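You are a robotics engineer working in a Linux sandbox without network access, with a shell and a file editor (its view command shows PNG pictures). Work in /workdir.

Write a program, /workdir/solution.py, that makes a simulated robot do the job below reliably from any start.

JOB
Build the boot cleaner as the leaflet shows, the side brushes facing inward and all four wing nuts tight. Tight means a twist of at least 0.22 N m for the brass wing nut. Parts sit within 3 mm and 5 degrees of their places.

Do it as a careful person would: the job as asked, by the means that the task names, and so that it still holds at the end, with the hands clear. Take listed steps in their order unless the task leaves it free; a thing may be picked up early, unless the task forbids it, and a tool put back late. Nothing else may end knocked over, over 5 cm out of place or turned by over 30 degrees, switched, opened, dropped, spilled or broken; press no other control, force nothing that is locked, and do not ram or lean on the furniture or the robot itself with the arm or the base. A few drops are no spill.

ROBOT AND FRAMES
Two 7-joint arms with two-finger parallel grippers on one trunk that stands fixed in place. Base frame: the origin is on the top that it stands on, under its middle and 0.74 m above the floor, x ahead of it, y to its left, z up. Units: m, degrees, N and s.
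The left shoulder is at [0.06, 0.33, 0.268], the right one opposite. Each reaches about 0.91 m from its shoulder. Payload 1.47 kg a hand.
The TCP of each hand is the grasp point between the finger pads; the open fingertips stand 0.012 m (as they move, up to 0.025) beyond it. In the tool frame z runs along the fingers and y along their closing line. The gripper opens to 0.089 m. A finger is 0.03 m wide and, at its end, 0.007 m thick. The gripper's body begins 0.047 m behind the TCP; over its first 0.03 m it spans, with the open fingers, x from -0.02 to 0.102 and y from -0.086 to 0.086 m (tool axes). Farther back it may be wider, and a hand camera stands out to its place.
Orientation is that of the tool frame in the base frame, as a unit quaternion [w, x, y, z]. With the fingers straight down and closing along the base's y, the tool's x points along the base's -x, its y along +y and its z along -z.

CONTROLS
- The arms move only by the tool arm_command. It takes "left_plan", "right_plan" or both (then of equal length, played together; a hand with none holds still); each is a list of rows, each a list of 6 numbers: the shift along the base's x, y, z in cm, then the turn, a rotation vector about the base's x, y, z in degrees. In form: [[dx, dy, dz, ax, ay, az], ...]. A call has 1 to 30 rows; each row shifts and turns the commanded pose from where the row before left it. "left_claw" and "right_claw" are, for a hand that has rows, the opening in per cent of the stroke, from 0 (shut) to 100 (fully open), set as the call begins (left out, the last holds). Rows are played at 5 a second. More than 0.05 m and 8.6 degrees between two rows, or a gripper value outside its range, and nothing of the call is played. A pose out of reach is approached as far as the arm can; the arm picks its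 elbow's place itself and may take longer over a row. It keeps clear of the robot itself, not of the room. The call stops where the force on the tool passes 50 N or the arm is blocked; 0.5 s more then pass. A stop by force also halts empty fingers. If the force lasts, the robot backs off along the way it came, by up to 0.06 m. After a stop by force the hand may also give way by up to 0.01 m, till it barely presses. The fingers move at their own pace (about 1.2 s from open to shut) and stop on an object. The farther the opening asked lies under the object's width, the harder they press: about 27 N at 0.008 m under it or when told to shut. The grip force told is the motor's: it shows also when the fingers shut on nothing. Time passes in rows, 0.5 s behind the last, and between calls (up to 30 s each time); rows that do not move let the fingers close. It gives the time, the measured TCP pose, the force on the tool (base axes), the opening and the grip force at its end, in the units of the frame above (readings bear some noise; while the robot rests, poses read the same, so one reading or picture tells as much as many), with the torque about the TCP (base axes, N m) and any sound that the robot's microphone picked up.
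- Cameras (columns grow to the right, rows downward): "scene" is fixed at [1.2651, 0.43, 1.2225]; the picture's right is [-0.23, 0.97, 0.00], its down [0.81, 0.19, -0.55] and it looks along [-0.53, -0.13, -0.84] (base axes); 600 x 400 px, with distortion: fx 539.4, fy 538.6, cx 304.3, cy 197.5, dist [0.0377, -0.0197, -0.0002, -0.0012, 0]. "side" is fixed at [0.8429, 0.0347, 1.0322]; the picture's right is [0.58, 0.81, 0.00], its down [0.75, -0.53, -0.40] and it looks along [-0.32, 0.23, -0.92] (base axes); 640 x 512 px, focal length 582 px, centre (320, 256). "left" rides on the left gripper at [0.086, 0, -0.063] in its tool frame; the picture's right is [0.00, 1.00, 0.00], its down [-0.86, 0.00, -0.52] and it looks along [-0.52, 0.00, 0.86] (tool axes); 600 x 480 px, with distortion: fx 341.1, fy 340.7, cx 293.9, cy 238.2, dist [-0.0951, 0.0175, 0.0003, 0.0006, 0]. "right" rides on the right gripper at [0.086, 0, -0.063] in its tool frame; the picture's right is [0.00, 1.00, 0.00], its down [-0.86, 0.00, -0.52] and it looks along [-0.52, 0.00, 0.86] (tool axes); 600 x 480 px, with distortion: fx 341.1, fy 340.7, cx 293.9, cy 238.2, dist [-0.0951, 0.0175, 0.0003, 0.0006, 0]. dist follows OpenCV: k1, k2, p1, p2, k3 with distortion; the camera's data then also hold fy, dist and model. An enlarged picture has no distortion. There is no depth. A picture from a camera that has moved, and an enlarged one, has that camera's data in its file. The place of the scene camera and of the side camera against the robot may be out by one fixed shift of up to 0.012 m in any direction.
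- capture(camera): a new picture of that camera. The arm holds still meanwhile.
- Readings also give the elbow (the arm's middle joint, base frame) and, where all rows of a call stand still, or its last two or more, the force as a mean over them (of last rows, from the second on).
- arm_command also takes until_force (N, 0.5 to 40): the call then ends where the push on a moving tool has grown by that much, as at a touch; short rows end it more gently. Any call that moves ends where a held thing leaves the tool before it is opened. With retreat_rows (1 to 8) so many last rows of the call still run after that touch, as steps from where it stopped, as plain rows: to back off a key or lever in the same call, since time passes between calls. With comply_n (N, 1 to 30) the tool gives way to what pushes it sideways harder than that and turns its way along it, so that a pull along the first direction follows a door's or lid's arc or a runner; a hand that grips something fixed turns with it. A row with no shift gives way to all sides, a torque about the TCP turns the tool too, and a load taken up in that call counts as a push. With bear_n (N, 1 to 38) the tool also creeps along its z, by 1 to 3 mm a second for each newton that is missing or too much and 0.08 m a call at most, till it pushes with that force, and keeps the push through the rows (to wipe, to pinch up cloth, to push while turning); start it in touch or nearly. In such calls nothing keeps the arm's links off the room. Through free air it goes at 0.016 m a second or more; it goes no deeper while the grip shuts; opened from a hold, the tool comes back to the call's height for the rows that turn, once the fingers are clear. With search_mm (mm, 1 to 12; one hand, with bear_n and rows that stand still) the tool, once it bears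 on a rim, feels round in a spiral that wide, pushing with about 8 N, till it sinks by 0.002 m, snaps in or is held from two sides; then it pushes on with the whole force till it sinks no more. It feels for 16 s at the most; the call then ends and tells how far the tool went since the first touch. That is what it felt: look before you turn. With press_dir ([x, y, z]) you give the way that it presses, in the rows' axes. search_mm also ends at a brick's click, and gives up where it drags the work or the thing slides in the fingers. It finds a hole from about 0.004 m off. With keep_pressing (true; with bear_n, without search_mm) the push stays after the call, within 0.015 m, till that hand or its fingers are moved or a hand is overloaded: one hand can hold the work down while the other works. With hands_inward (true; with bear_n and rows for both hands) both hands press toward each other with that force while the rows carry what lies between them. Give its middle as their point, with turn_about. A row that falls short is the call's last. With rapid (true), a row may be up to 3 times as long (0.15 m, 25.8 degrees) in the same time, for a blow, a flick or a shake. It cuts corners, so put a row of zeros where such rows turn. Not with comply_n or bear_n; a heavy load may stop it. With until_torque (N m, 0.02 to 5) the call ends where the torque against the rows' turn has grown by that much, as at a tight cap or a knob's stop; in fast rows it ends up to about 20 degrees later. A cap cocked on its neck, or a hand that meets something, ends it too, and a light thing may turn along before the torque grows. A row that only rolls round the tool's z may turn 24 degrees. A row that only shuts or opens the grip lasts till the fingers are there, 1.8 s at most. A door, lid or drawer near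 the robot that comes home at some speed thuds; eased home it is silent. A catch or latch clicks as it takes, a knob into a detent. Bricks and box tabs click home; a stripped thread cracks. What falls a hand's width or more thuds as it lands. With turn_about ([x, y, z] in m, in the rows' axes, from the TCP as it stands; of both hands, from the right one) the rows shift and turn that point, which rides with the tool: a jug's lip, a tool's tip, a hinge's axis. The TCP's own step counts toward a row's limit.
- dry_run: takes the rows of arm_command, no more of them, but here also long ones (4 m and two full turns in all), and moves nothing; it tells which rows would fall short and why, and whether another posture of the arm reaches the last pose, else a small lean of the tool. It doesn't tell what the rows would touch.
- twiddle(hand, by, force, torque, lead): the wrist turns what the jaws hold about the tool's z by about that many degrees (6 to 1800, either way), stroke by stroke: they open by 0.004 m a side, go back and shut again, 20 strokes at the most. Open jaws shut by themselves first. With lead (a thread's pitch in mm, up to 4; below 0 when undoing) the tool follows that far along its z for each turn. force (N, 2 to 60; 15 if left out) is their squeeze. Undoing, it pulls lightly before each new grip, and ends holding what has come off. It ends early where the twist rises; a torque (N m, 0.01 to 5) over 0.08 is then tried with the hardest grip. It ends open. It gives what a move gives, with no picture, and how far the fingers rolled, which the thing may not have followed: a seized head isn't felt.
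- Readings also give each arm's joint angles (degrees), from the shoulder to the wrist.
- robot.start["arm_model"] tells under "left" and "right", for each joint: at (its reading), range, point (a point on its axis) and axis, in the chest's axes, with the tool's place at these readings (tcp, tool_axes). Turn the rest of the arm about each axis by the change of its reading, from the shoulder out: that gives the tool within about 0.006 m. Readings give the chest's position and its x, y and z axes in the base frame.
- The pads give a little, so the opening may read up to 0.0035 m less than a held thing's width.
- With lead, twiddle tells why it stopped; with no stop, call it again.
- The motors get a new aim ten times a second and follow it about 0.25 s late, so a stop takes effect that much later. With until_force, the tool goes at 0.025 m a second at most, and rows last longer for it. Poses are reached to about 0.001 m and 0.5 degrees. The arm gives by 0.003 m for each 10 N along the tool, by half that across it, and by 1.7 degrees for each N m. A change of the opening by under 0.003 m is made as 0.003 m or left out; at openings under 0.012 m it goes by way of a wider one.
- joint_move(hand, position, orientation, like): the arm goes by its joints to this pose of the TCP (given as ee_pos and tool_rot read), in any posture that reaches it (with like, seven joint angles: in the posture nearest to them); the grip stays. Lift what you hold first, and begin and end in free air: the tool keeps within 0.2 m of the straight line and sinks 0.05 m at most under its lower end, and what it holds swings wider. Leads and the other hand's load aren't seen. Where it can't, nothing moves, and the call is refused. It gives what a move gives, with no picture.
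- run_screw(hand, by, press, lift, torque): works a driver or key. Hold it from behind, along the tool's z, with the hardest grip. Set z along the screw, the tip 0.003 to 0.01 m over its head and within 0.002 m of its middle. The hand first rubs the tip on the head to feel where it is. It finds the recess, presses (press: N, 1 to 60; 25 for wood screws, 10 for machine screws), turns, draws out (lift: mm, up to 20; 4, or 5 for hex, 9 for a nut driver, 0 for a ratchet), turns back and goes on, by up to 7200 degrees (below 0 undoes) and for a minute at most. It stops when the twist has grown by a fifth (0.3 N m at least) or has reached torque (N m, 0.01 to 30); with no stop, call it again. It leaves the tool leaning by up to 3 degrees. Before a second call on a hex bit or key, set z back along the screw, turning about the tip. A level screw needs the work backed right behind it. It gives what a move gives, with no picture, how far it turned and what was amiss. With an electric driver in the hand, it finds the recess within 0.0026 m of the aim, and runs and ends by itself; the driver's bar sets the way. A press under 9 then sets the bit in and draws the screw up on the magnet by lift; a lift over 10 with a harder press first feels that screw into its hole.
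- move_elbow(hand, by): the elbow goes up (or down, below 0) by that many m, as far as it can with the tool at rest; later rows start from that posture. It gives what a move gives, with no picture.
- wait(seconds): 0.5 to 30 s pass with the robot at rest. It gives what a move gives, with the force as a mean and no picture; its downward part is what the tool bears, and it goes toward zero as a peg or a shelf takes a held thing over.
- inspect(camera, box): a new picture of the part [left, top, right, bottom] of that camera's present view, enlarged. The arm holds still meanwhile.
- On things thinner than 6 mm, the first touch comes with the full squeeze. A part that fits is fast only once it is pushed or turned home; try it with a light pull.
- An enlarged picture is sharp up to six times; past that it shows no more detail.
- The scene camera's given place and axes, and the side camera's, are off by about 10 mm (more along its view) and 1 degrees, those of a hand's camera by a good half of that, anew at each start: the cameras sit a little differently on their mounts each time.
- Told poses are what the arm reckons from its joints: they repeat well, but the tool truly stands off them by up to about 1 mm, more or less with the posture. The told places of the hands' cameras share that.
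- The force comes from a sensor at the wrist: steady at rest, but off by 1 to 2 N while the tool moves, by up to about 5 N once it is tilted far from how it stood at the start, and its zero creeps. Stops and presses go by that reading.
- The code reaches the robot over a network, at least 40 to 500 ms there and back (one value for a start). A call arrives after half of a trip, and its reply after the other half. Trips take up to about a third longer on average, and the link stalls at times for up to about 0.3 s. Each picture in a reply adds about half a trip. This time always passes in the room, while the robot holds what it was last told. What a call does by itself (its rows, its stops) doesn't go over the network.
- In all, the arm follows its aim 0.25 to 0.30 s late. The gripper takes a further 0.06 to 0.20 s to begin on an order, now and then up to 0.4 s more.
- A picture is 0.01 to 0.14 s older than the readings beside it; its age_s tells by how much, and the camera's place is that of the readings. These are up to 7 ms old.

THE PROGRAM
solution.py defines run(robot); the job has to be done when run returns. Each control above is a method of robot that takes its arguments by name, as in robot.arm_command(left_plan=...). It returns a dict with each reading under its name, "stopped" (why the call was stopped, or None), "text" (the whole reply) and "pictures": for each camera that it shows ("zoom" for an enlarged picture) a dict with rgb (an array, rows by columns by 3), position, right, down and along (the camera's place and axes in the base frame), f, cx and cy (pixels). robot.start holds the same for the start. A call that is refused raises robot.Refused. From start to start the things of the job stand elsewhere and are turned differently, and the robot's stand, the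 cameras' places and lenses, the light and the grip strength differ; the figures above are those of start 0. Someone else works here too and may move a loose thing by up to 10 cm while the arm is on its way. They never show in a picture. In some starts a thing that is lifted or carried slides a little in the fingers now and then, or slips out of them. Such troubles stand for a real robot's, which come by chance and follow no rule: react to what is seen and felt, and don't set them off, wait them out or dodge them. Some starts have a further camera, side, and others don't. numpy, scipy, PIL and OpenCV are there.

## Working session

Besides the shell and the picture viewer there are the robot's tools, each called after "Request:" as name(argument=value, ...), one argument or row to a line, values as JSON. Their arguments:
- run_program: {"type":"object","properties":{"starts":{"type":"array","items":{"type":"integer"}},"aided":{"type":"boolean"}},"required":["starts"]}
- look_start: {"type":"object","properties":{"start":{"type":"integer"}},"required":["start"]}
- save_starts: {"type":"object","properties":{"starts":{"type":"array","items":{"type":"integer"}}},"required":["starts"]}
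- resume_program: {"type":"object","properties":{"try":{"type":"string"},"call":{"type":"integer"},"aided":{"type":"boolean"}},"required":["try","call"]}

Start 0 reads:
time_s: 0.0
left_ee_pos: [0.3338, 0.4169, 0.3581]
left_tool_rot: [0.001, 0.001, 1.0, 0.001]
left_ft_force: [0.1, -0.1, 0.1]
left_moment: [0.01, 0.0, 0.0]
left_opening: 0.0888
left_gripper_force: 0.1
left_joint angles: [-43.5, -39.1, 17.0, 127.6, 10.5, 90.1, 149.8]
left_elbow: [-0.0349, 0.218, 0.5271]
right_ee_pos: [0.4618, 0.0318, 0.2728]
right_tool_rot: [0.0, 0.0, 1.0, 0.0]
right_ft_force: [0.0, 0.1, 0.0]
right_moment: [-0.01, 0.01, 0.0]
right_opening: 0.0888
right_gripper_force: 0.1
right_joint angles: [34.1, 12.5, 8.9, 94.2, -2.0, 73.4, -136.6]
right_elbow: [0.1499, -0.2591, 0.5429]
chest position: [-0.0, -0.0001, 0.2678]
chest axes: [[1.0, 0.0, 0.0], [0.0, 1.0, 0.0], [0.0, 0.0, 1.0]]
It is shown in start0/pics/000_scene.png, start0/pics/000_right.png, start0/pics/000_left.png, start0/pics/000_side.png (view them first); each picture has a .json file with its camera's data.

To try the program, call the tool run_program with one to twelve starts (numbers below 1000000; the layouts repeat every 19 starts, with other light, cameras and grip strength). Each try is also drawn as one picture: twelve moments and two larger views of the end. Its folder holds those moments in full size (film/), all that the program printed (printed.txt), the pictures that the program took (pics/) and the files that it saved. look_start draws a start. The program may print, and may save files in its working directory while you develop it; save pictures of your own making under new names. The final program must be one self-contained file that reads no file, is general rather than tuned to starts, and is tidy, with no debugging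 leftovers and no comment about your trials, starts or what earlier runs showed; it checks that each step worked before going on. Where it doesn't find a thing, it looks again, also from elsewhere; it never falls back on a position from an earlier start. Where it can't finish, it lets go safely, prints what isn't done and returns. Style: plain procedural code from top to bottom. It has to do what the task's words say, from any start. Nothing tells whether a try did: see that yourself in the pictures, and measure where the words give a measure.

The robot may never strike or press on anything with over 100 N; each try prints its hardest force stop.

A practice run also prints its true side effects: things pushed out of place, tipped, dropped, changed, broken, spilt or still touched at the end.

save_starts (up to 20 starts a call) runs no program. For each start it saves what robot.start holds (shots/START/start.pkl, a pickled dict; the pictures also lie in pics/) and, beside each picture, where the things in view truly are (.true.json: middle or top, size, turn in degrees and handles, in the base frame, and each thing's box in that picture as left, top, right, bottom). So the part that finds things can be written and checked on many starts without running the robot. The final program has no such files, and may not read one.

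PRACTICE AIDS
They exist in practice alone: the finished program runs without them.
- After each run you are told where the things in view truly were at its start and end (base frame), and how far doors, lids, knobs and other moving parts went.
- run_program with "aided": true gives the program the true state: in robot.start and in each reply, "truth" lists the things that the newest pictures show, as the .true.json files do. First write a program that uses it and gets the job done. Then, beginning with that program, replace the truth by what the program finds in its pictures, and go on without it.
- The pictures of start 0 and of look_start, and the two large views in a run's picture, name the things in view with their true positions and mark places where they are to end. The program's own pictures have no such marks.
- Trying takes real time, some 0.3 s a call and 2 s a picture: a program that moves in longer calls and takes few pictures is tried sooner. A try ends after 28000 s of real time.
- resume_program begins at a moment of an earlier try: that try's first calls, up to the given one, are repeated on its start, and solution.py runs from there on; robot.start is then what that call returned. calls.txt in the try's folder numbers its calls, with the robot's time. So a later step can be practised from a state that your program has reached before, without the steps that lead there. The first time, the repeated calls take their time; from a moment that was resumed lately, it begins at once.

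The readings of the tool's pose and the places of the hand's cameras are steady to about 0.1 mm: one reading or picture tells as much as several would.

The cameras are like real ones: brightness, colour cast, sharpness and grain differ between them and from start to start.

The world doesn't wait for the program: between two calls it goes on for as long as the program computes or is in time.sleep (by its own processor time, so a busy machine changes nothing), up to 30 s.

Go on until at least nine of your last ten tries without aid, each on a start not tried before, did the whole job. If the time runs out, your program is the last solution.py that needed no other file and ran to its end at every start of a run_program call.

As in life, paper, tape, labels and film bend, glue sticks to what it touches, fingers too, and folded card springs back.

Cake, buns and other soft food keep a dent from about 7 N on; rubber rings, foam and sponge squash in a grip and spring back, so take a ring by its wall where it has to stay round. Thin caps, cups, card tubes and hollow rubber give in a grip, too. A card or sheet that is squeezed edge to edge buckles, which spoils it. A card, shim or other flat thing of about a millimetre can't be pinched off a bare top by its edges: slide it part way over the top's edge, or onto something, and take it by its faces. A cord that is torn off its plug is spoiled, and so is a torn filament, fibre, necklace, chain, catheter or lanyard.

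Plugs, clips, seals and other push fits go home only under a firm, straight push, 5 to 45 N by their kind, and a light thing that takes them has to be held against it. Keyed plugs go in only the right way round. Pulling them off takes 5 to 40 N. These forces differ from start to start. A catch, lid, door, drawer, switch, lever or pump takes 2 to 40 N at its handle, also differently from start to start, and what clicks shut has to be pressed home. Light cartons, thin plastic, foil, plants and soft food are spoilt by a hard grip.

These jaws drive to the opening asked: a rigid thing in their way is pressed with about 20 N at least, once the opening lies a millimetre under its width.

```bash
cd /workdir; ls -laR . | head -50; nproc; free -g; python3 --version; pip list 2>/dev/null
```

```text
.:
total 16
drwxr-xr-x  4 agent agent 4096 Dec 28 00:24 .
drwxr-xr-x 22 root  root  4096 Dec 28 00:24 ..
drwxr-xr-x  2 agent agent 4096 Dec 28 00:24 pics
drwxr-xr-x  3 agent agent 4096 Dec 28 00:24 start0

./pics:
total 8
drwxr-xr-x 2 agent agent 4096 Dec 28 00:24 .
drwxr-xr-x 4 agent agent 4096 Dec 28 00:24 ..

./start0:
total 12
drwxr-xr-x 3 agent agent 4096 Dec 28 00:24 .
drwxr-xr-x 4 agent agent 4096 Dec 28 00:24 ..
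drwxr-xr-x 2 agent agent 4096 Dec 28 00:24 pics

./start0/pics:
total 1720
drwxr-xr-x 2 agent agent   4096 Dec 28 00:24 .
drwxr-xr-x 3 agent agent   4096 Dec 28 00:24 ..
-rw-r--r-- 1 agent agent    271 Jan  1  1970 000_left.json
-rw-r--r-- 1 agent agent 427892 Jan  1  1970 000_left.png
-rw-r--r-- 1 agent agent    274 Jan  1  1970 000_right.json
-rw-r--r-- 1 agent agent 389240 Jan  1  1970 000_right.png
-rw-r--r-- 1 agent agent    274 Jan  1  1970 000_scene.json
-rw-r--r-- 1 agent agent 381104 Jan  1  1970 000_scene.png
-rw-r--r-- 1 agent agent    196 Jan  1  1970 000_side.json
-rw-r--r-- 1 agent agent 527219 Jan  1  1970 000_side.png
2
               total        used        free      shared  buff/cache   available
Mem:               3           0           3           0           0           3
Swap:              0           0           0
Python 3.13.15
```

View /workdir/start0/pics/000_scene.png

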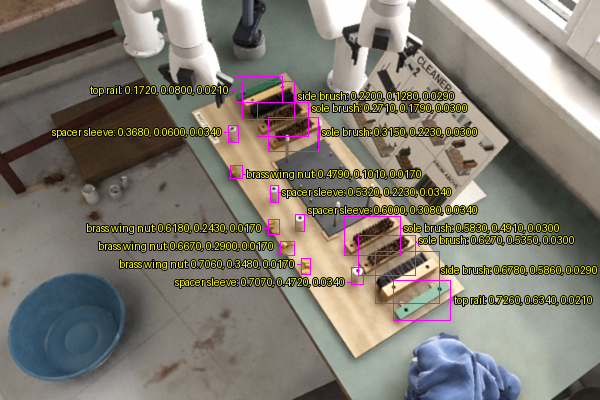

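View /workdir/start0/pics/000_side.png

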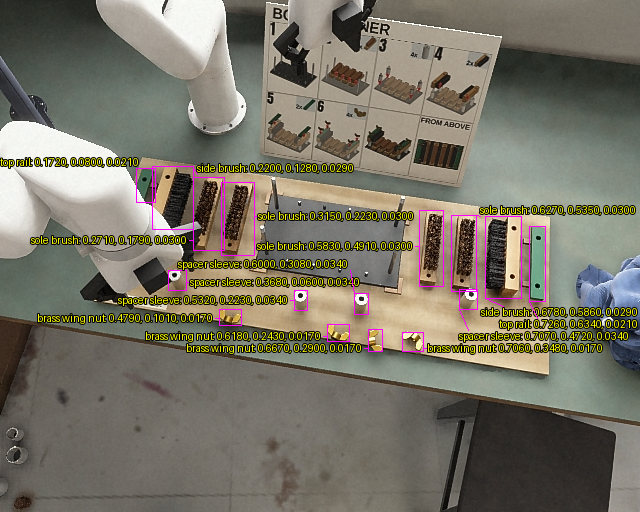

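View /workdir/start0/pics/000_right.png

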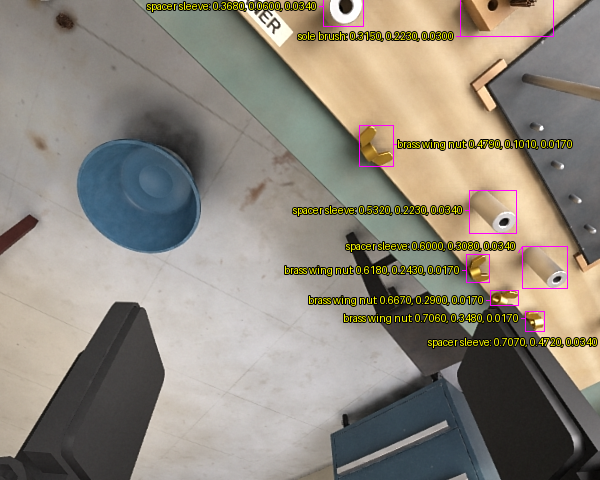

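View /workdir/start0/pics/000_left.png

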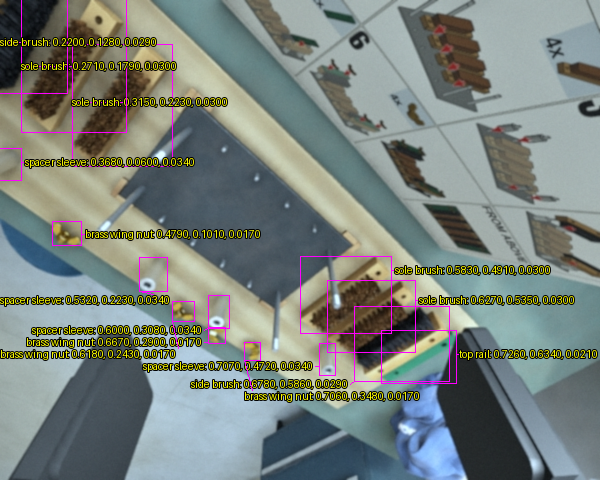

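Request:
save_starts(
  starts=[0,1,2,3,4,5,6,7,8,9,10,11,12,13,14,15,16,17,18],
)

```text
shots/0: start.pkl, pics/000_scene.true.json, pics/000_right.true.json, pics/000_left.true.json, pics/000_side.true.json
shots/1: start.pkl, pics/000_scene.true.json, pics/000_right.true.json, pics/000_left.true.json, pics/000_side.true.json
shots/2: start.pkl, pics/000_scene.true.json, pics/000_right.true.json, pics/000_left.true.json, pics/000_side.true.json
shots/3: start.pkl, pics/000_scene.true.json, pics/000_right.true.json, pics/000_left.true.json, pics/000_side.true.json
shots/4: start.pkl, pics/000_scene.true.json, pics/000_right.true.json, pics/000_left.true.json, pics/000_side.true.json
shots/5: start.pkl, pics/000_scene.true.json, pics/000_right.true.json, pics/000_left.true.json, pics/000_side.true.json
shots/6: start.pkl, pics/000_scene.true.json, pics/000_right.true.json, pics/000_left.true.json, pics/000_side.true.json
shots/7: start.pkl, pics/000_scene.true.json, pics/000_right.true.json, pics/000_left.true.json, pics/000_side.true.json
shots/8: start.pkl, pics/000_scene.true.json, pics/000_right.true.json, pics/000_left.true.json, pics/000_side.true.json
shots/9: start.pkl, pics/000_scene.true.json, pics/000_right.true.json, pics/000_left.true.json, pics/000_side.true.json
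shots/10: start.pkl, pics/000_scene.true.json, pics/000_right.true.json, pics/000_left.true.json, pics/000_side.true.json
shots/11: start.pkl, pics/000_scene.true.json, pics/000_right.true.json, pics/000_left.true.json, pics/000_side.true.json
shots/12: start.pkl, pics/000_scene.true.json, pics/000_right.true.json, pics/000_left.true.json, pics/000_side.true.json
shots/13: start.pkl, pics/000_scene.true.json, pics/000_right.true.json, pics/000_left.true.json, pics/000_side.true.json
shots/14: start.pkl, pics/000_scene.true.json, pics/000_right.true.json, pics/000_left.true.json, pics/000_side.true.json
shots/15: start.pkl, pics/000_scene.true.json, pics/000_right.true.json, pics/000_left.true.json, pics/000_side.true.json
shots/16: start.pkl, pics/000_scene.true.json, pics/000_right.true.json, pics/000_left.true.json, pics/000_side.true.json
shots/17: start.pkl, pics/000_scene.true.json, pics/000_right.true.json, pics/000_left.true.json, pics/000_side.true.json
shots/18: start.pkl, pics/000_scene.true.json, pics/000_right.true.json, pics/000_left.true.json, pics/000_side.true.json
```

```bash
cd /workdir; cat start0/pics/*.json; python3 -c "
import numpy, scipy, cv2, PIL
print(numpy.__version__, scipy.__version__, cv2.__version__, PIL.__version__)
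try:
    import matplotlib; print(matplotlib.__version__)
except Exception as e: print(e)
"; python3 -c "help('modules')" 2>/dev/null | head -120
```

```text
{"position": [0.2478, 0.4166, 0.4218], "right": [0.0019, 1.0, 0.0021], "down": [0.855, -0.0027, 0.5187], "along": [0.5187, 0.0009, -0.855], "f": 341.1, "cx": 293.9, "cy": 238.2, "fy": 340.7, "dist": [-0.0951, 0.0175, 0.0003, 0.0006, 0], "model": "radial", "age_s": 0.021}{"position": [0.3759, 0.0317, 0.3347], "right": [0.0017, 1.0, 0.0006], "down": [0.8552, -0.0018, 0.5183], "along": [0.5183, -0.0004, -0.8552], "f": 341.1, "cx": 293.9, "cy": 238.2, "fy": 340.7, "dist": [-0.0951, 0.0175, 0.0003, 0.0006, 0], "model": "radial", "age_s": 0.042}{"position": [1.2651, 0.43, 1.2225], "right": [-0.2296, 0.9733, 0.0], "down": [0.8141, 0.192, -0.548], "along": [-0.5334, -0.1258, -0.8365], "f": 539.4, "cx": 304.3, "cy": 197.5, "fy": 538.6, "dist": [0.0377, -0.0197, -0.0002, -0.0012, 0], "model": "radial", "age_s": 0.031}{"position": [0.8429, 0.0347, 1.0322], "right": [0.5816, 0.8135, 0.0], "down": [0.7466, -0.5337, -0.3971], "along": [-0.323, 0.2309, -0.9178], "f": 581.7, "cx": 320.0, "cy": 256.0, "age_s": 0.044}2.3.5 1.16.1 4.12.0 12.3.0
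No module named 'matplotlib'

Please wait a moment while I gather a list of all available modules...

OpenGL              _stat               fcntl               readline
PIL                 _statistics         filecmp             reprlib
__future__          _string             fileinput           resource
__hello__           _strptime           fnmatch             rlcompleter
__phello__          _struct             fractions           robot_link
_abc                _suggestions        fsspec              runpy
_aix_support        _symtable           ftplib              sched
_android_support    _sysconfig          functools           scipy
_apple_support      _sysconfigdata__linux_x86_64-linux-gnu gc                  secrets
_ast                _testbuffer         genericpath         select
_asyncio            _testcapi           getopt              selectors
_bisect             _testclinic         getpass             shelve
_blake2             _testclinic_limited gettext             shlex
_bz2                _testexternalinspection glfw                shutil
_codecs             _testimportmultiple glob                signal
_codecs_cn          _testinternalcapi   graphlib            site
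_codecs_hk          _testlimitedcapi    grp                 smtplib
_codecs_iso2022     _testmultiphase     gzip                socket
_codecs_jp          _testsinglephase    hashlib             socketserver
_codecs_kr          _thread             heapq               sqlite3
_codecs_tw          _threading_local    hmac                sre_compile
_collections        _tokenize           html                sre_constants
_collections_abc    _tracemalloc        http                sre_parse
_colorize           _typing             idlelib             ssl
_compat_pickle      _uuid               imaplib             stat
_compression        _warnings           importlib           statistics
_contextvars        _weakref            importlib_resources string
_csv                _weakrefset         inspect             stringprep
_ctypes             _xxtestfuzz         io                  struct
_ctypes_test        _zoneinfo           ipaddress           subprocess
_curses             abc                 itertools           symtable
_curses_panel       absl                json                sys
_datetime           antigravity         keyword             sysconfig
_dbm                argparse            linecache           syslog
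_decimal            array               locale              tabnanny
_elementtree        ast                 logging             tarfile
_functools          asyncio             lzma                tempfile
_gdbm               atexit              mailbox             termios
_hashlib            base64              marshal             test
_heapq              bdb                 math                textwrap
_imp                binascii            mimetypes           this
_interpchannels     bisect              mmap                threading
_interpqueues       builtins            modulefinder        time
_interpreters       bz2                 mujoco              timeit
_io                 cProfile            multiprocessing     tkinter
_ios_support        calendar            netrc               token
_json               cmath               ntpath              tokenize
_locale             cmd                 nturl2path          tomllib
_lsprof             code                numbers             trace
_lzma               codecs              numpy               traceback
_markupbase         codeop              opcode              tracemalloc
_md5                collections         operator            tty
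_multibytecodec     colorsys            optparse            turtle
_multiprocessing    compileall          os                  turtledemo
_opcode             concurrent          pathlib             types
_opcode_metadata    configparser        pdb                 typing
_operator           contextlib          pickle              typing_extensions
_osx_support        contextvars         pickletools         unicodedata
_pickle             copy                pkgutil             unittest
_posixshmem         copyreg             platform            urllib
_posixsubprocess    csv                 plistlib            uuid
_py_abc             ctypes              poplib              venv
_pydatetime         curses              posix               warnings
_pydecimal          cv2                 posixpath           wave
_pyio               dataclasses         pprint              weakref
_pylong             datetime            profile             webbrowser
_pyrepl             dbm                 pstats              wsgiref
_queue              decimal             pty                 xml
_random             difflib             pwd                 xmlrpc
_sha1               dis                 py_compile          xxlimited
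_sha2               doctest             pyclbr              xxlimited_35
_sha3               email               pydoc               xxsubtype
_signal             encodings           pydoc_data          zipapp
_sitebuiltins       ensurepip           pyexpat             zipfile
_socket             enum                queue               zipimport
_sqlite3            errno               quopri              zipp
_sre                etils               random              zlib
_ssl                faulthandler        re                  zoneinfo

Enter any module name to get more help.  Or, type "modules spam" to search
for modules whose name or summary contain the string "spam".
```

```bash
cd /workdir; ls shots/0 shots/0/pics; cat shots/0/pics/000_scene.true.json; echo; cat shots/0/pics/000_side.true.json; echo; python3 -c "
import pickle
d=pickle.load(open('shots/0/start.pkl','rb'))
for k,v in d.items():
    if k=='pictures':
        for c,p in v.items(): print(c,{a:(b.shape if hasattr(b,'shape') and b.ndim>1 else b) for a,b in p.items()})
    else: print(k,v)
"
```

```text
shots/0:
pics
start.pkl

shots/0/pics:
000_left.json
000_left.png
000_left.true.json
000_right.json
000_right.png
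000_right.true.json
000_scene.json
000_scene.png
000_scene.true.json
000_side.json
000_side.png
000_side.true.json
{"time_s": 0.0, "things": [{"name": "sole brush", "centre": [0.315, 0.223, 0.03], "size": [0.03, 0.15, 0.042], "yaw": 45.0, "tilt": 0, "foot_top_z": [0.009, 0.051], "box": [268, 117, 318, 151]}, {"name": "sole brush", "centre": [0.271, 0.179, 0.03], "size": [0.03, 0.15, 0.042], "yaw": 45.0, "tilt": 0, "foot_top_z": [0.009, 0.051], "box": [257, 102, 308, 136]}, {"name": "sole brush", "centre": [0.583, 0.491, 0.03], "size": [0.03, 0.15, 0.042], "yaw": 45.0, "tilt": 0, "foot_top_z": [0.009, 0.051], "box": [344, 216, 400, 255]}, {"name": "sole brush", "centre": [0.627, 0.535, 0.03], "size": [0.03, 0.15, 0.042], "yaw": 45.0, "tilt": 0, "foot_top_z": [0.009, 0.051], "box": [358, 235, 415, 275]}, {"name": "side brush", "centre": [0.22, 0.128, 0.029], "size": [0.052, 0.15, 0.04], "yaw": 45.0, "tilt": 0, "foot_top_z": [0.009, 0.049], "box": [242, 81, 294, 119]}, {"name": "top rail", "centre": [0.172, 0.08, 0.021], "size": [0.024, 0.15, 0.009], "yaw": 45.0, "tilt": 0, "foot_top_z": [0.016, 0.025], "box": [235, 76, 282, 102]}, {"name": "side brush", "centre": [0.678, 0.586, 0.029], "size": [0.052, 0.15, 0.04], "yaw": -135.0, "tilt": 0, "foot_top_z": [0.009, 0.049], "box": [375, 251, 439, 303]}, {"name": "top rail", "centre": [0.726, 0.634, 0.021], "size": [0.024, 0.15, 0.009], "yaw": 45.0, "tilt": 0, "foot_top_z": [0.016, 0.025], "box": [393, 280, 450, 320]}, {"name": "spacer sleeve", "centre": [0.532, 0.223, 0.034], "size": [0.022, 0.022, 0.05], "yaw": -149.0, "tilt": 0, "foot_top_z": [0.009, 0.059], "box": [270, 185, 278, 202]}, {"name": "spacer sleeve", "centre": [0.368, 0.06, 0.034], "size": [0.022, 0.022, 0.05], "yaw": 0.0, "tilt": 0, "foot_top_z": [0.009, 0.059],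 "box": [228, 125, 238, 142]}, {"name": "spacer sleeve", "centre": [0.6, 0.308, 0.034], "size": [0.022, 0.022, 0.05], "yaw": 87.0, "tilt": 0, "foot_top_z": [0.009, 0.059], "box": [295, 214, 304, 231]}, {"name": "spacer sleeve", "centre": [0.707, 0.472, 0.034], "size": [0.022, 0.022, 0.05], "yaw": 39.0, "tilt": 0, "foot_top_z": [0.009, 0.059], "box": [351, 267, 363, 284]}, {"name": "brass wing nut", "centre": [0.667, 0.29, 0.017], "size": [0.04, 0.017, 0.021], "yaw": 155.0, "tilt": 90, "foot_top_z": [0.008, 0.027], "box": [280, 241, 294, 255]}, {"name": "brass wing nut", "centre": [0.618, 0.243, 0.017], "size": [0.04, 0.017, 0.021], "yaw": -153.0, "tilt": 90, "foot_top_z": [0.008, 0.027], "box": [268, 219, 279, 234]}, {"name": "brass wing nut", "centre": [0.706, 0.348, 0.017], "size": [0.04, 0.017, 0.021], "yaw": 13.0, "tilt": 90, "foot_top_z": [0.008, 0.027], "box": [301, 258, 310, 274]}, {"name": "brass wing nut", "centre": [0.479, 0.101, 0.017], "size": [0.04, 0.017, 0.021], "yaw": -141.0, "tilt": 90, "foot_top_z": [0.008, 0.027], "box": [230, 165, 242, 178]}]}
{"time_s": 0.0, "things": [{"name": "sole brush", "centre": [0.315, 0.223, 0.03], "size": [0.03, 0.15, 0.042], "yaw": 45.0, "tilt": 0, "foot_top_z": [0.009, 0.051], "box": [221, 182, 254, 255]}, {"name": "sole brush", "centre": [0.271, 0.179, 0.03], "size": [0.03, 0.15, 0.042], "yaw": 45.0, "tilt": 0, "foot_top_z": [0.009, 0.051], "box": [193, 177, 224, 250]}, {"name": "sole brush", "centre": [0.583, 0.491, 0.03], "size": [0.03, 0.15, 0.042], "yaw": 45.0, "tilt": 0, "foot_top_z": [0.009, 0.051], "box": [419, 210, 443, 286]}, {"name": "sole brush", "centre": [0.627, 0.535, 0.03], "size": [0.03, 0.15, 0.042], "yaw": 45.0, "tilt": 0, "foot_top_z": [0.009, 0.051], "box": [451, 215, 476, 291]}, {"name": "side brush",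 "centre": [0.22, 0.128, 0.029], "size": [0.052, 0.15, 0.04], "yaw": 45.0, "tilt": 0, "foot_top_z": [0.009, 0.049], "box": [152, 166, 193, 229]}, {"name": "top rail", "centre": [0.172, 0.08, 0.021], "size": [0.024, 0.15, 0.009], "yaw": 45.0, "tilt": 0, "foot_top_z": [0.016, 0.025], "box": [136, 168, 155, 202]}, {"name": "side brush", "centre": [0.678, 0.586, 0.029], "size": [0.052, 0.15, 0.04], "yaw": -135.0, "tilt": 0, "foot_top_z": [0.009, 0.049], "box": [485, 216, 521, 298]}, {"name": "top rail", "centre": [0.726, 0.634, 0.021], "size": [0.024, 0.15, 0.009], "yaw": 45.0, "tilt": 0, "foot_top_z": [0.016, 0.025], "box": [529, 226, 545, 301]}, {"name": "spacer sleeve", "centre": [0.532, 0.223, 0.034], "size": [0.022, 0.022, 0.05], "yaw": -149.0, "tilt": 0, "foot_top_z": [0.009, 0.059], "box": [294, 290, 307, 310]}, {"name": "spacer sleeve", "centre": [0.368, 0.06, 0.034], "size": [0.022, 0.022, 0.05], "yaw": 0.0, "tilt": 0, "foot_top_z": [0.009, 0.059], "box": [168, 270, 186, 290]}, {"name": "spacer sleeve", "centre": [0.6, 0.308, 0.034], "size": [0.022, 0.022, 0.05], "yaw": 87.0, "tilt": 0, "foot_top_z": [0.009, 0.059], "box": [354, 293, 368, 314]}, {"name": "spacer sleeve", "centre": [0.707, 0.472, 0.034], "size": [0.022, 0.022, 0.05], "yaw": 39.0, "tilt": 0, "foot_top_z": [0.009, 0.059], "box": [459, 289, 477, 309]}, {"name": "brass wing nut", "centre": [0.667, 0.29, 0.017], "size": [0.04, 0.017, 0.021], "yaw": 155.0, "tilt": 90, "foot_top_z": [0.008, 0.027], "box": [368, 329, 382, 351]}, {"name": "brass wing nut", "centre": [0.618, 0.243, 0.017], "size": [0.04, 0.017, 0.021], "yaw": -153.0, "tilt": 90, "foot_top_z": [0.008, 0.027], "box": [327, 324, 349, 341]}, {"name": "brass wing nut", "centre": [0.706, 0.348, 0.017], "size": [0.04, 0.017, 0.021], "yaw": 13.0, "tilt":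 90, "foot_top_z": [0.008, 0.027], "box": [402, 332, 423, 351]}, {"name": "brass wing nut", "centre": [0.479, 0.101, 0.017], "size": [0.04, 0.017, 0.021], "yaw": -141.0, "tilt": 90, "foot_top_z": [0.008, 0.027], "box": [219, 309, 241, 325]}]}
stopped None
text time_s: 0.0
left_ee_pos: [0.3338, 0.4169, 0.3581]
left_tool_rot: [0.001, 0.001, 1.0, 0.001]
left_ft_force: [0.1, -0.1, 0.1]
left_moment: [0.01, 0.0, 0.0]
left_opening: 0.0888
left_gripper_force: 0.1
left_joint angles: [-43.5, -39.1, 17.0, 127.6, 10.5, 90.1, 149.8]
left_elbow: [-0.0349, 0.218, 0.5271]
right_ee_pos: [0.4618, 0.0318, 0.2728]
right_tool_rot: [0.0, 0.0, 1.0, 0.0]
right_ft_force: [0.0, 0.1, 0.0]
right_moment: [-0.01, 0.01, 0.0]
right_opening: 0.0888
right_gripper_force: 0.1
right_joint angles: [34.1, 12.5, 8.9, 94.2, -2.0, 73.4, -136.6]
right_elbow: [0.1499, -0.2591, 0.5429]
chest position: [-0.0, -0.0001, 0.2678]
chest axes: [[1.0, 0.0, 0.0], [0.0, 1.0, 0.0], [0.0, 0.0, 1.0]]
time_s 0.0
left_ee_pos [0.3338, 0.4169, 0.3581]
left_tool_rot [0.001, 0.001, 1.0, 0.001]
left_ft_force [0.1, -0.1, 0.1]
left_moment [0.01, 0.0, 0.0]
left_opening 0.0888
left_gripper_force 0.1
left_joint angles [-43.5, -39.1, 17.0, 127.6, 10.5, 90.1, 149.8]
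left_elbow [-0.0349, 0.218, 0.5271]
right_ee_pos [0.4618, 0.0318, 0.2728]
right_tool_rot [0.0, 0.0, 1.0, 0.0]
right_ft_force [0.0, 0.1, 0.0]
right_moment [-0.01, 0.01, 0.0]
right_opening 0.0888
right_gripper_force 0.1
right_joint angles [34.1, 12.5, 8.9, 94.2, -2.0, 73.4, -136.6]
right_elbow [0.1499, -0.2591, 0.5429]
chest position [-0.0, -0.0001, 0.2678]
chest axes [[1.0, 0.0, 0.0], [0.0, 1.0, 0.0], [0.0, 0.0, 1.0]]
scene {'position': array([1.2651, 0.43  , 1.2225]), 'right': array([-0.2296,  0.9733,  0.    ]), 'down': array([ 0.8141,  0.192 , -0.548 ]), 'along': array([-0.5334, -0.1258, -0.8365]), 'f': 539.4, 'cx': 304.3, 'cy': 197.5, 'fy': 538.6, 'dist': array([ 0.0377, -0.0197, -0.0002, -0.0012,  0.    ]), 'model': 'radial', 'age_s': 0.031, 'rgb': (400, 600, 3)}
right {'position': array([0.3759, 0.0317, 0.3347]), 'right': array([1.7e-03, 1.0e+00, 6.0e-04]), 'down': array([ 0.8552, -0.0018,  0.5183]), 'along': array([ 5.183e-01, -4.000e-04, -8.552e-01]), 'f': 341.1, 'cx': 293.9, 'cy': 238.2, 'fy': 340.7, 'dist': array([-0.0951,  0.0175,  0.0003,  0.0006,  0.    ]), 'model': 'radial', 'age_s': 0.042, 'rgb': (480, 600, 3)}
left {'position': array([0.2478, 0.4166, 0.4218]), 'right': array([0.0019, 1.    , 0.0021]), 'down': array([ 0.855 , -0.0027,  0.5187]), 'along': array([ 0.5187,  0.0009, -0.855 ]), 'f': 341.1, 'cx': 293.9, 'cy': 238.2, 'fy': 340.7, 'dist': array([-0.0951,  0.0175,  0.0003,  0.0006,  0.    ]), 'model': 'radial', 'age_s': 0.021, 'rgb': (480, 600, 3)}
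side {'position': array([0.8429, 0.0347, 1.0322]), 'right': array([0.5816, 0.8135, 0.    ]), 'down': array([ 0.7466, -0.5337, -0.3971]), 'along': array([-0.323 ,  0.2309, -0.9178]), 'f': 581.7, 'cx': 320.0, 'cy': 256.0, 'age_s': 0.044, 'rgb': (512, 640, 3)}
arm_model {'left': {'at': [-43.55, -39.08, 16.98, 127.6, 10.52, 90.13, 149.77], 'range': [[-175.0, 175.0], [-116.0, 118.0], [-175.0, 175.0], [-3.0, 181.0], [-175.0, 175.0], [-95.0, 178.0], [-175.0, 175.0]], 'point': [[0.06, 0.33, 0.0], [0.06, 0.33, 0.0], [-0.0739, 0.2027, 0.2275], [-0.0351, 0.2185, 0.2591], [0.2679, 0.3781, 0.3367], [0.2679, 0.3781, 0.3367], [0.3337, 0.4165, 0.2399]], 'axis': [[0.0, 0.0, -1.0], [-0.689, 0.7248, 0.0], [0.4569, 0.4343, -0.7762], [-0.4947, 0.8494, 0.1841], [-0.8645, -0.5026, -0.0042], [-0.5026, 0.8645, 0.0015], [-0.0009, -0.0022, 1.0]], 'slides': [False, False, False, False, False, False, False], 'tcp': [0.3338, 0.4169, 0.0901], 'tool_axes': [[-1.0, 0.001, -0.0009], [0.001, 1.0, 0.0022], [0.0009, 0.0022, -1.0]]}, 'right': {'at': [34.14, 12.54, 8.89, 94.16, -2.01, 73.42, -136.57], 'range': [[-175.0, 175.0], [-116.0, 118.0], [-175.0, 175.0], [-3.0, 181.0], [-175.0, 175.0], [-95.0, 178.0], [-175.0, 175.0]], 'point': [[0.06, -0.33, 0.0], [0.06, -0.33, 0.0], [0.1126, -0.2943, 0.286], [0.15, -0.2592, 0.2748], [0.4065, -0.0204, 0.2515], [0.4065, -0.0204, 0.2515], [0.4617, 0.0318, 0.1546]], 'axis': [[0.0, 0.0, 1.0], [-0.5612, 0.8277, 0.0], [0.1797, 0.1218, 0.9762], [-0.6793, 0.7331, 0.0335], [0.6966, 0.6586, -0.2847], [-0.687, 0.7267, -0.0001], [0.0006, 0.0005, -1.0]], 'slides': [False, False, False, False, False, False, False], 'tcp': [0.4618, 0.0319, 0.0048], 'tool_axes': [[-1.0, 0.0007, -0.0006], [0.0007, 1.0, 0.0005], [0.0006, 0.0005, -1.0]]}}
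```

```bash
cd /workdir; mkdir -p tmp; cat > tmp/mont.py <<'E'
import pickle,cv2,numpy as np,sys
def load(s): return pickle.load(open(f'/workdir/shots/{s}/start.pkl','rb'))
for cam in ['scene','side']:
  for k in range(0,19,6):
    ims=[]
    for s in range(k,min(k+6,19)):
        d=load(s)
        if cam not in d['pictures']: 
            print('no',cam,s); continue
        im=d['pictures'][cam]['rgb'][:,:,::-1].copy()
        im=cv2.resize(im,(600,400 if cam=='scene' else 480))
        cv2.putText(im,str(s),(5,25),0,1,(0,0,255),2)
        ims.append(im)
    while len(ims)<6: ims.append(np.zeros_like(ims[0]))
    cv2.imwrite(f'/workdir/tmp/m_{cam}_{k}.png',np.vstack([np.hstack(ims[:3]),np.hstack(ims[3:])]))
E
python3 tmp/mont.py; python3 - <<'E'
import pickle,json,numpy as np
for s in range(19):
    d=pickle.load(open(f'/workdir/shots/{s}/start.pkl','rb'))
    print(s,d['left_ee_pos'],d['right_ee_pos'],d['chest position'],d['pictures']['scene']['position'],d['pictures']['scene']['f'], d['pictures']['left']['f'],d['pictures']['left']['rgb'].shape, d['arm_model']['left']['point'][0])
E
```

```text
0 [0.3338, 0.4169, 0.3581] [0.4618, 0.0318, 0.2728] [-0.0, -0.0001, 0.2678] [1.2651 0.43   1.2225] 539.4 341.1 (480, 600, 3) [0.06, 0.33, 0.0]
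1 [0.3838, 0.4667, 0.3499] [0.389, 0.0497, 0.3377] [0.0003, 0.0, 0.2679] [1.61   0.6648 0.8554] 539.4 341.1 (480, 600, 3) [0.06, 0.33, 0.0]
2 [0.3877, 0.5175, 0.3347] [0.3864, 0.0634, 0.2954] [0.0, -0.0, 0.2679] [1.4359 0.2205 1.111 ] 539.4 341.1 (480, 600, 3) [0.06, 0.33, 0.0]
3 [0.337, 0.507, 0.3496] [0.4621, 0.0247, 0.3179] [0.0001, 0.0, 0.268] [1.1558 0.4479 0.8679] 440.8 341.1 (480, 600, 3) [0.06, 0.33, 0.0]
4 [0.3719, 0.5387, 0.3095] [0.4623, 0.0202, 0.2921] [-0.0, -0.0003, 0.268] [1.1577 0.5695 0.7733] 428.4 341.1 (480, 600, 3) [0.06, 0.33, 0.0]
5 [0.4471, 0.4592, 0.2947] [0.462, 0.0168, 0.2609] [-0.0, -0.0, 0.268] [1.4965 0.1043 1.0672] 539.4 341.1 (480, 600, 3) [0.06, 0.33, 0.0]
6 [0.395, 0.4724, 0.3367] [0.3878, 0.0557, 0.3109] [-0.0001, -0.0001, 0.2681] [1.0485 0.3068 0.9454] 531.4 341.1 (480, 600, 3) [0.06, 0.33, 0.0]
7 [0.4375, 0.426, 0.3335] [0.5045, 0.0095, 0.3252] [0.0, -0.0, 0.2681] [1.2995 0.4853 0.7442] 459.4 341.1 (480, 600, 3) [0.06, 0.33, 0.0]
8 [0.3859, 0.5109, 0.2958] [0.3887, 0.0475, 0.2818] [0.0, -0.0001, 0.2681] [1.3384 0.3971 0.6915] 496.4 341.1 (480, 600, 3) [0.06, 0.33, 0.0]
9 [0.3998, 0.4693, 0.2827] [0.3861, 0.0637, 0.3471] [-0.0001, -0.0001, 0.268] [1.2052 0.4924 0.8279] 411.3 341.1 (480, 600, 3) [0.06, 0.33, 0.0]
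10 [0.3538, 0.4679, 0.3258] [0.4625, 0.0148, 0.3523] [-0.0001, -0.0, 0.268] [1.3282 0.4476 0.6849] 478.1 341.1 (480, 600, 3) [0.06, 0.33, 0.0]
11 [0.3447, 0.4252, 0.3536] [0.3904, 0.0337, 0.3537] [-0.0, 0.0002, 0.268] [1.4928 0.3774 1.0274] 539.4 341.1 (480, 600, 3) [0.06, 0.33, 0.0]
12 [0.3655, 0.3806, 0.3077] [0.462, 0.0234, 0.2578] [0.0, -0.0001, 0.268] [1.3685 0.4052 0.7066] 536.1 341.1 (480, 600, 3) [0.06, 0.33, 0.0]
13 [0.4382, 0.4358, 0.3058] [0.4632, -0.0038, 0.3443] [-0.0001, 0.0001, 0.268] [1.5002 0.6766 0.9639] 539.4 341.1 (480, 600, 3) [0.06, 0.33, 0.0]
14 [0.4297, 0.4746, 0.2706] [0.4621, 0.0111, 0.3486] [-0.0001, 0.0001, 0.2682] [1.2581 0.2121 0.7573] 497.9 341.1 (480, 600, 3) [0.06, 0.33, 0.0]
15 [0.432, 0.4731, 0.2821] [0.461, 0.0417, 0.2487] [0.0, -0.0001, 0.2678] [1.3254 0.3197 0.7481] 539.4 341.1 (480, 600, 3) [0.06, 0.33, 0.0]
16 [0.3992, 0.4617, 0.3534] [0.3874, 0.0554, 0.2794] [0.0002, -0.0001, 0.2679] [1.2731 0.4262 1.221 ] 539.4 341.1 (480, 600, 3) [0.06, 0.33, 0.0]
17 [0.3684, 0.4325, 0.307] [0.4627, 0.0134, 0.2961] [0.0002, -0.0001, 0.268] [1.1235 0.5324 0.8671] 415.7 341.1 (480, 600, 3) [0.06, 0.33, 0.0]
18 [0.3904, 0.4455, 0.3336] [0.4612, 0.0343, 0.2872] [0.0001, 0.0001, 0.268] [1.3127 0.3234 0.6578] 537.0 341.1 (480, 600, 3) [0.06, 0.33, 0.0]
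```

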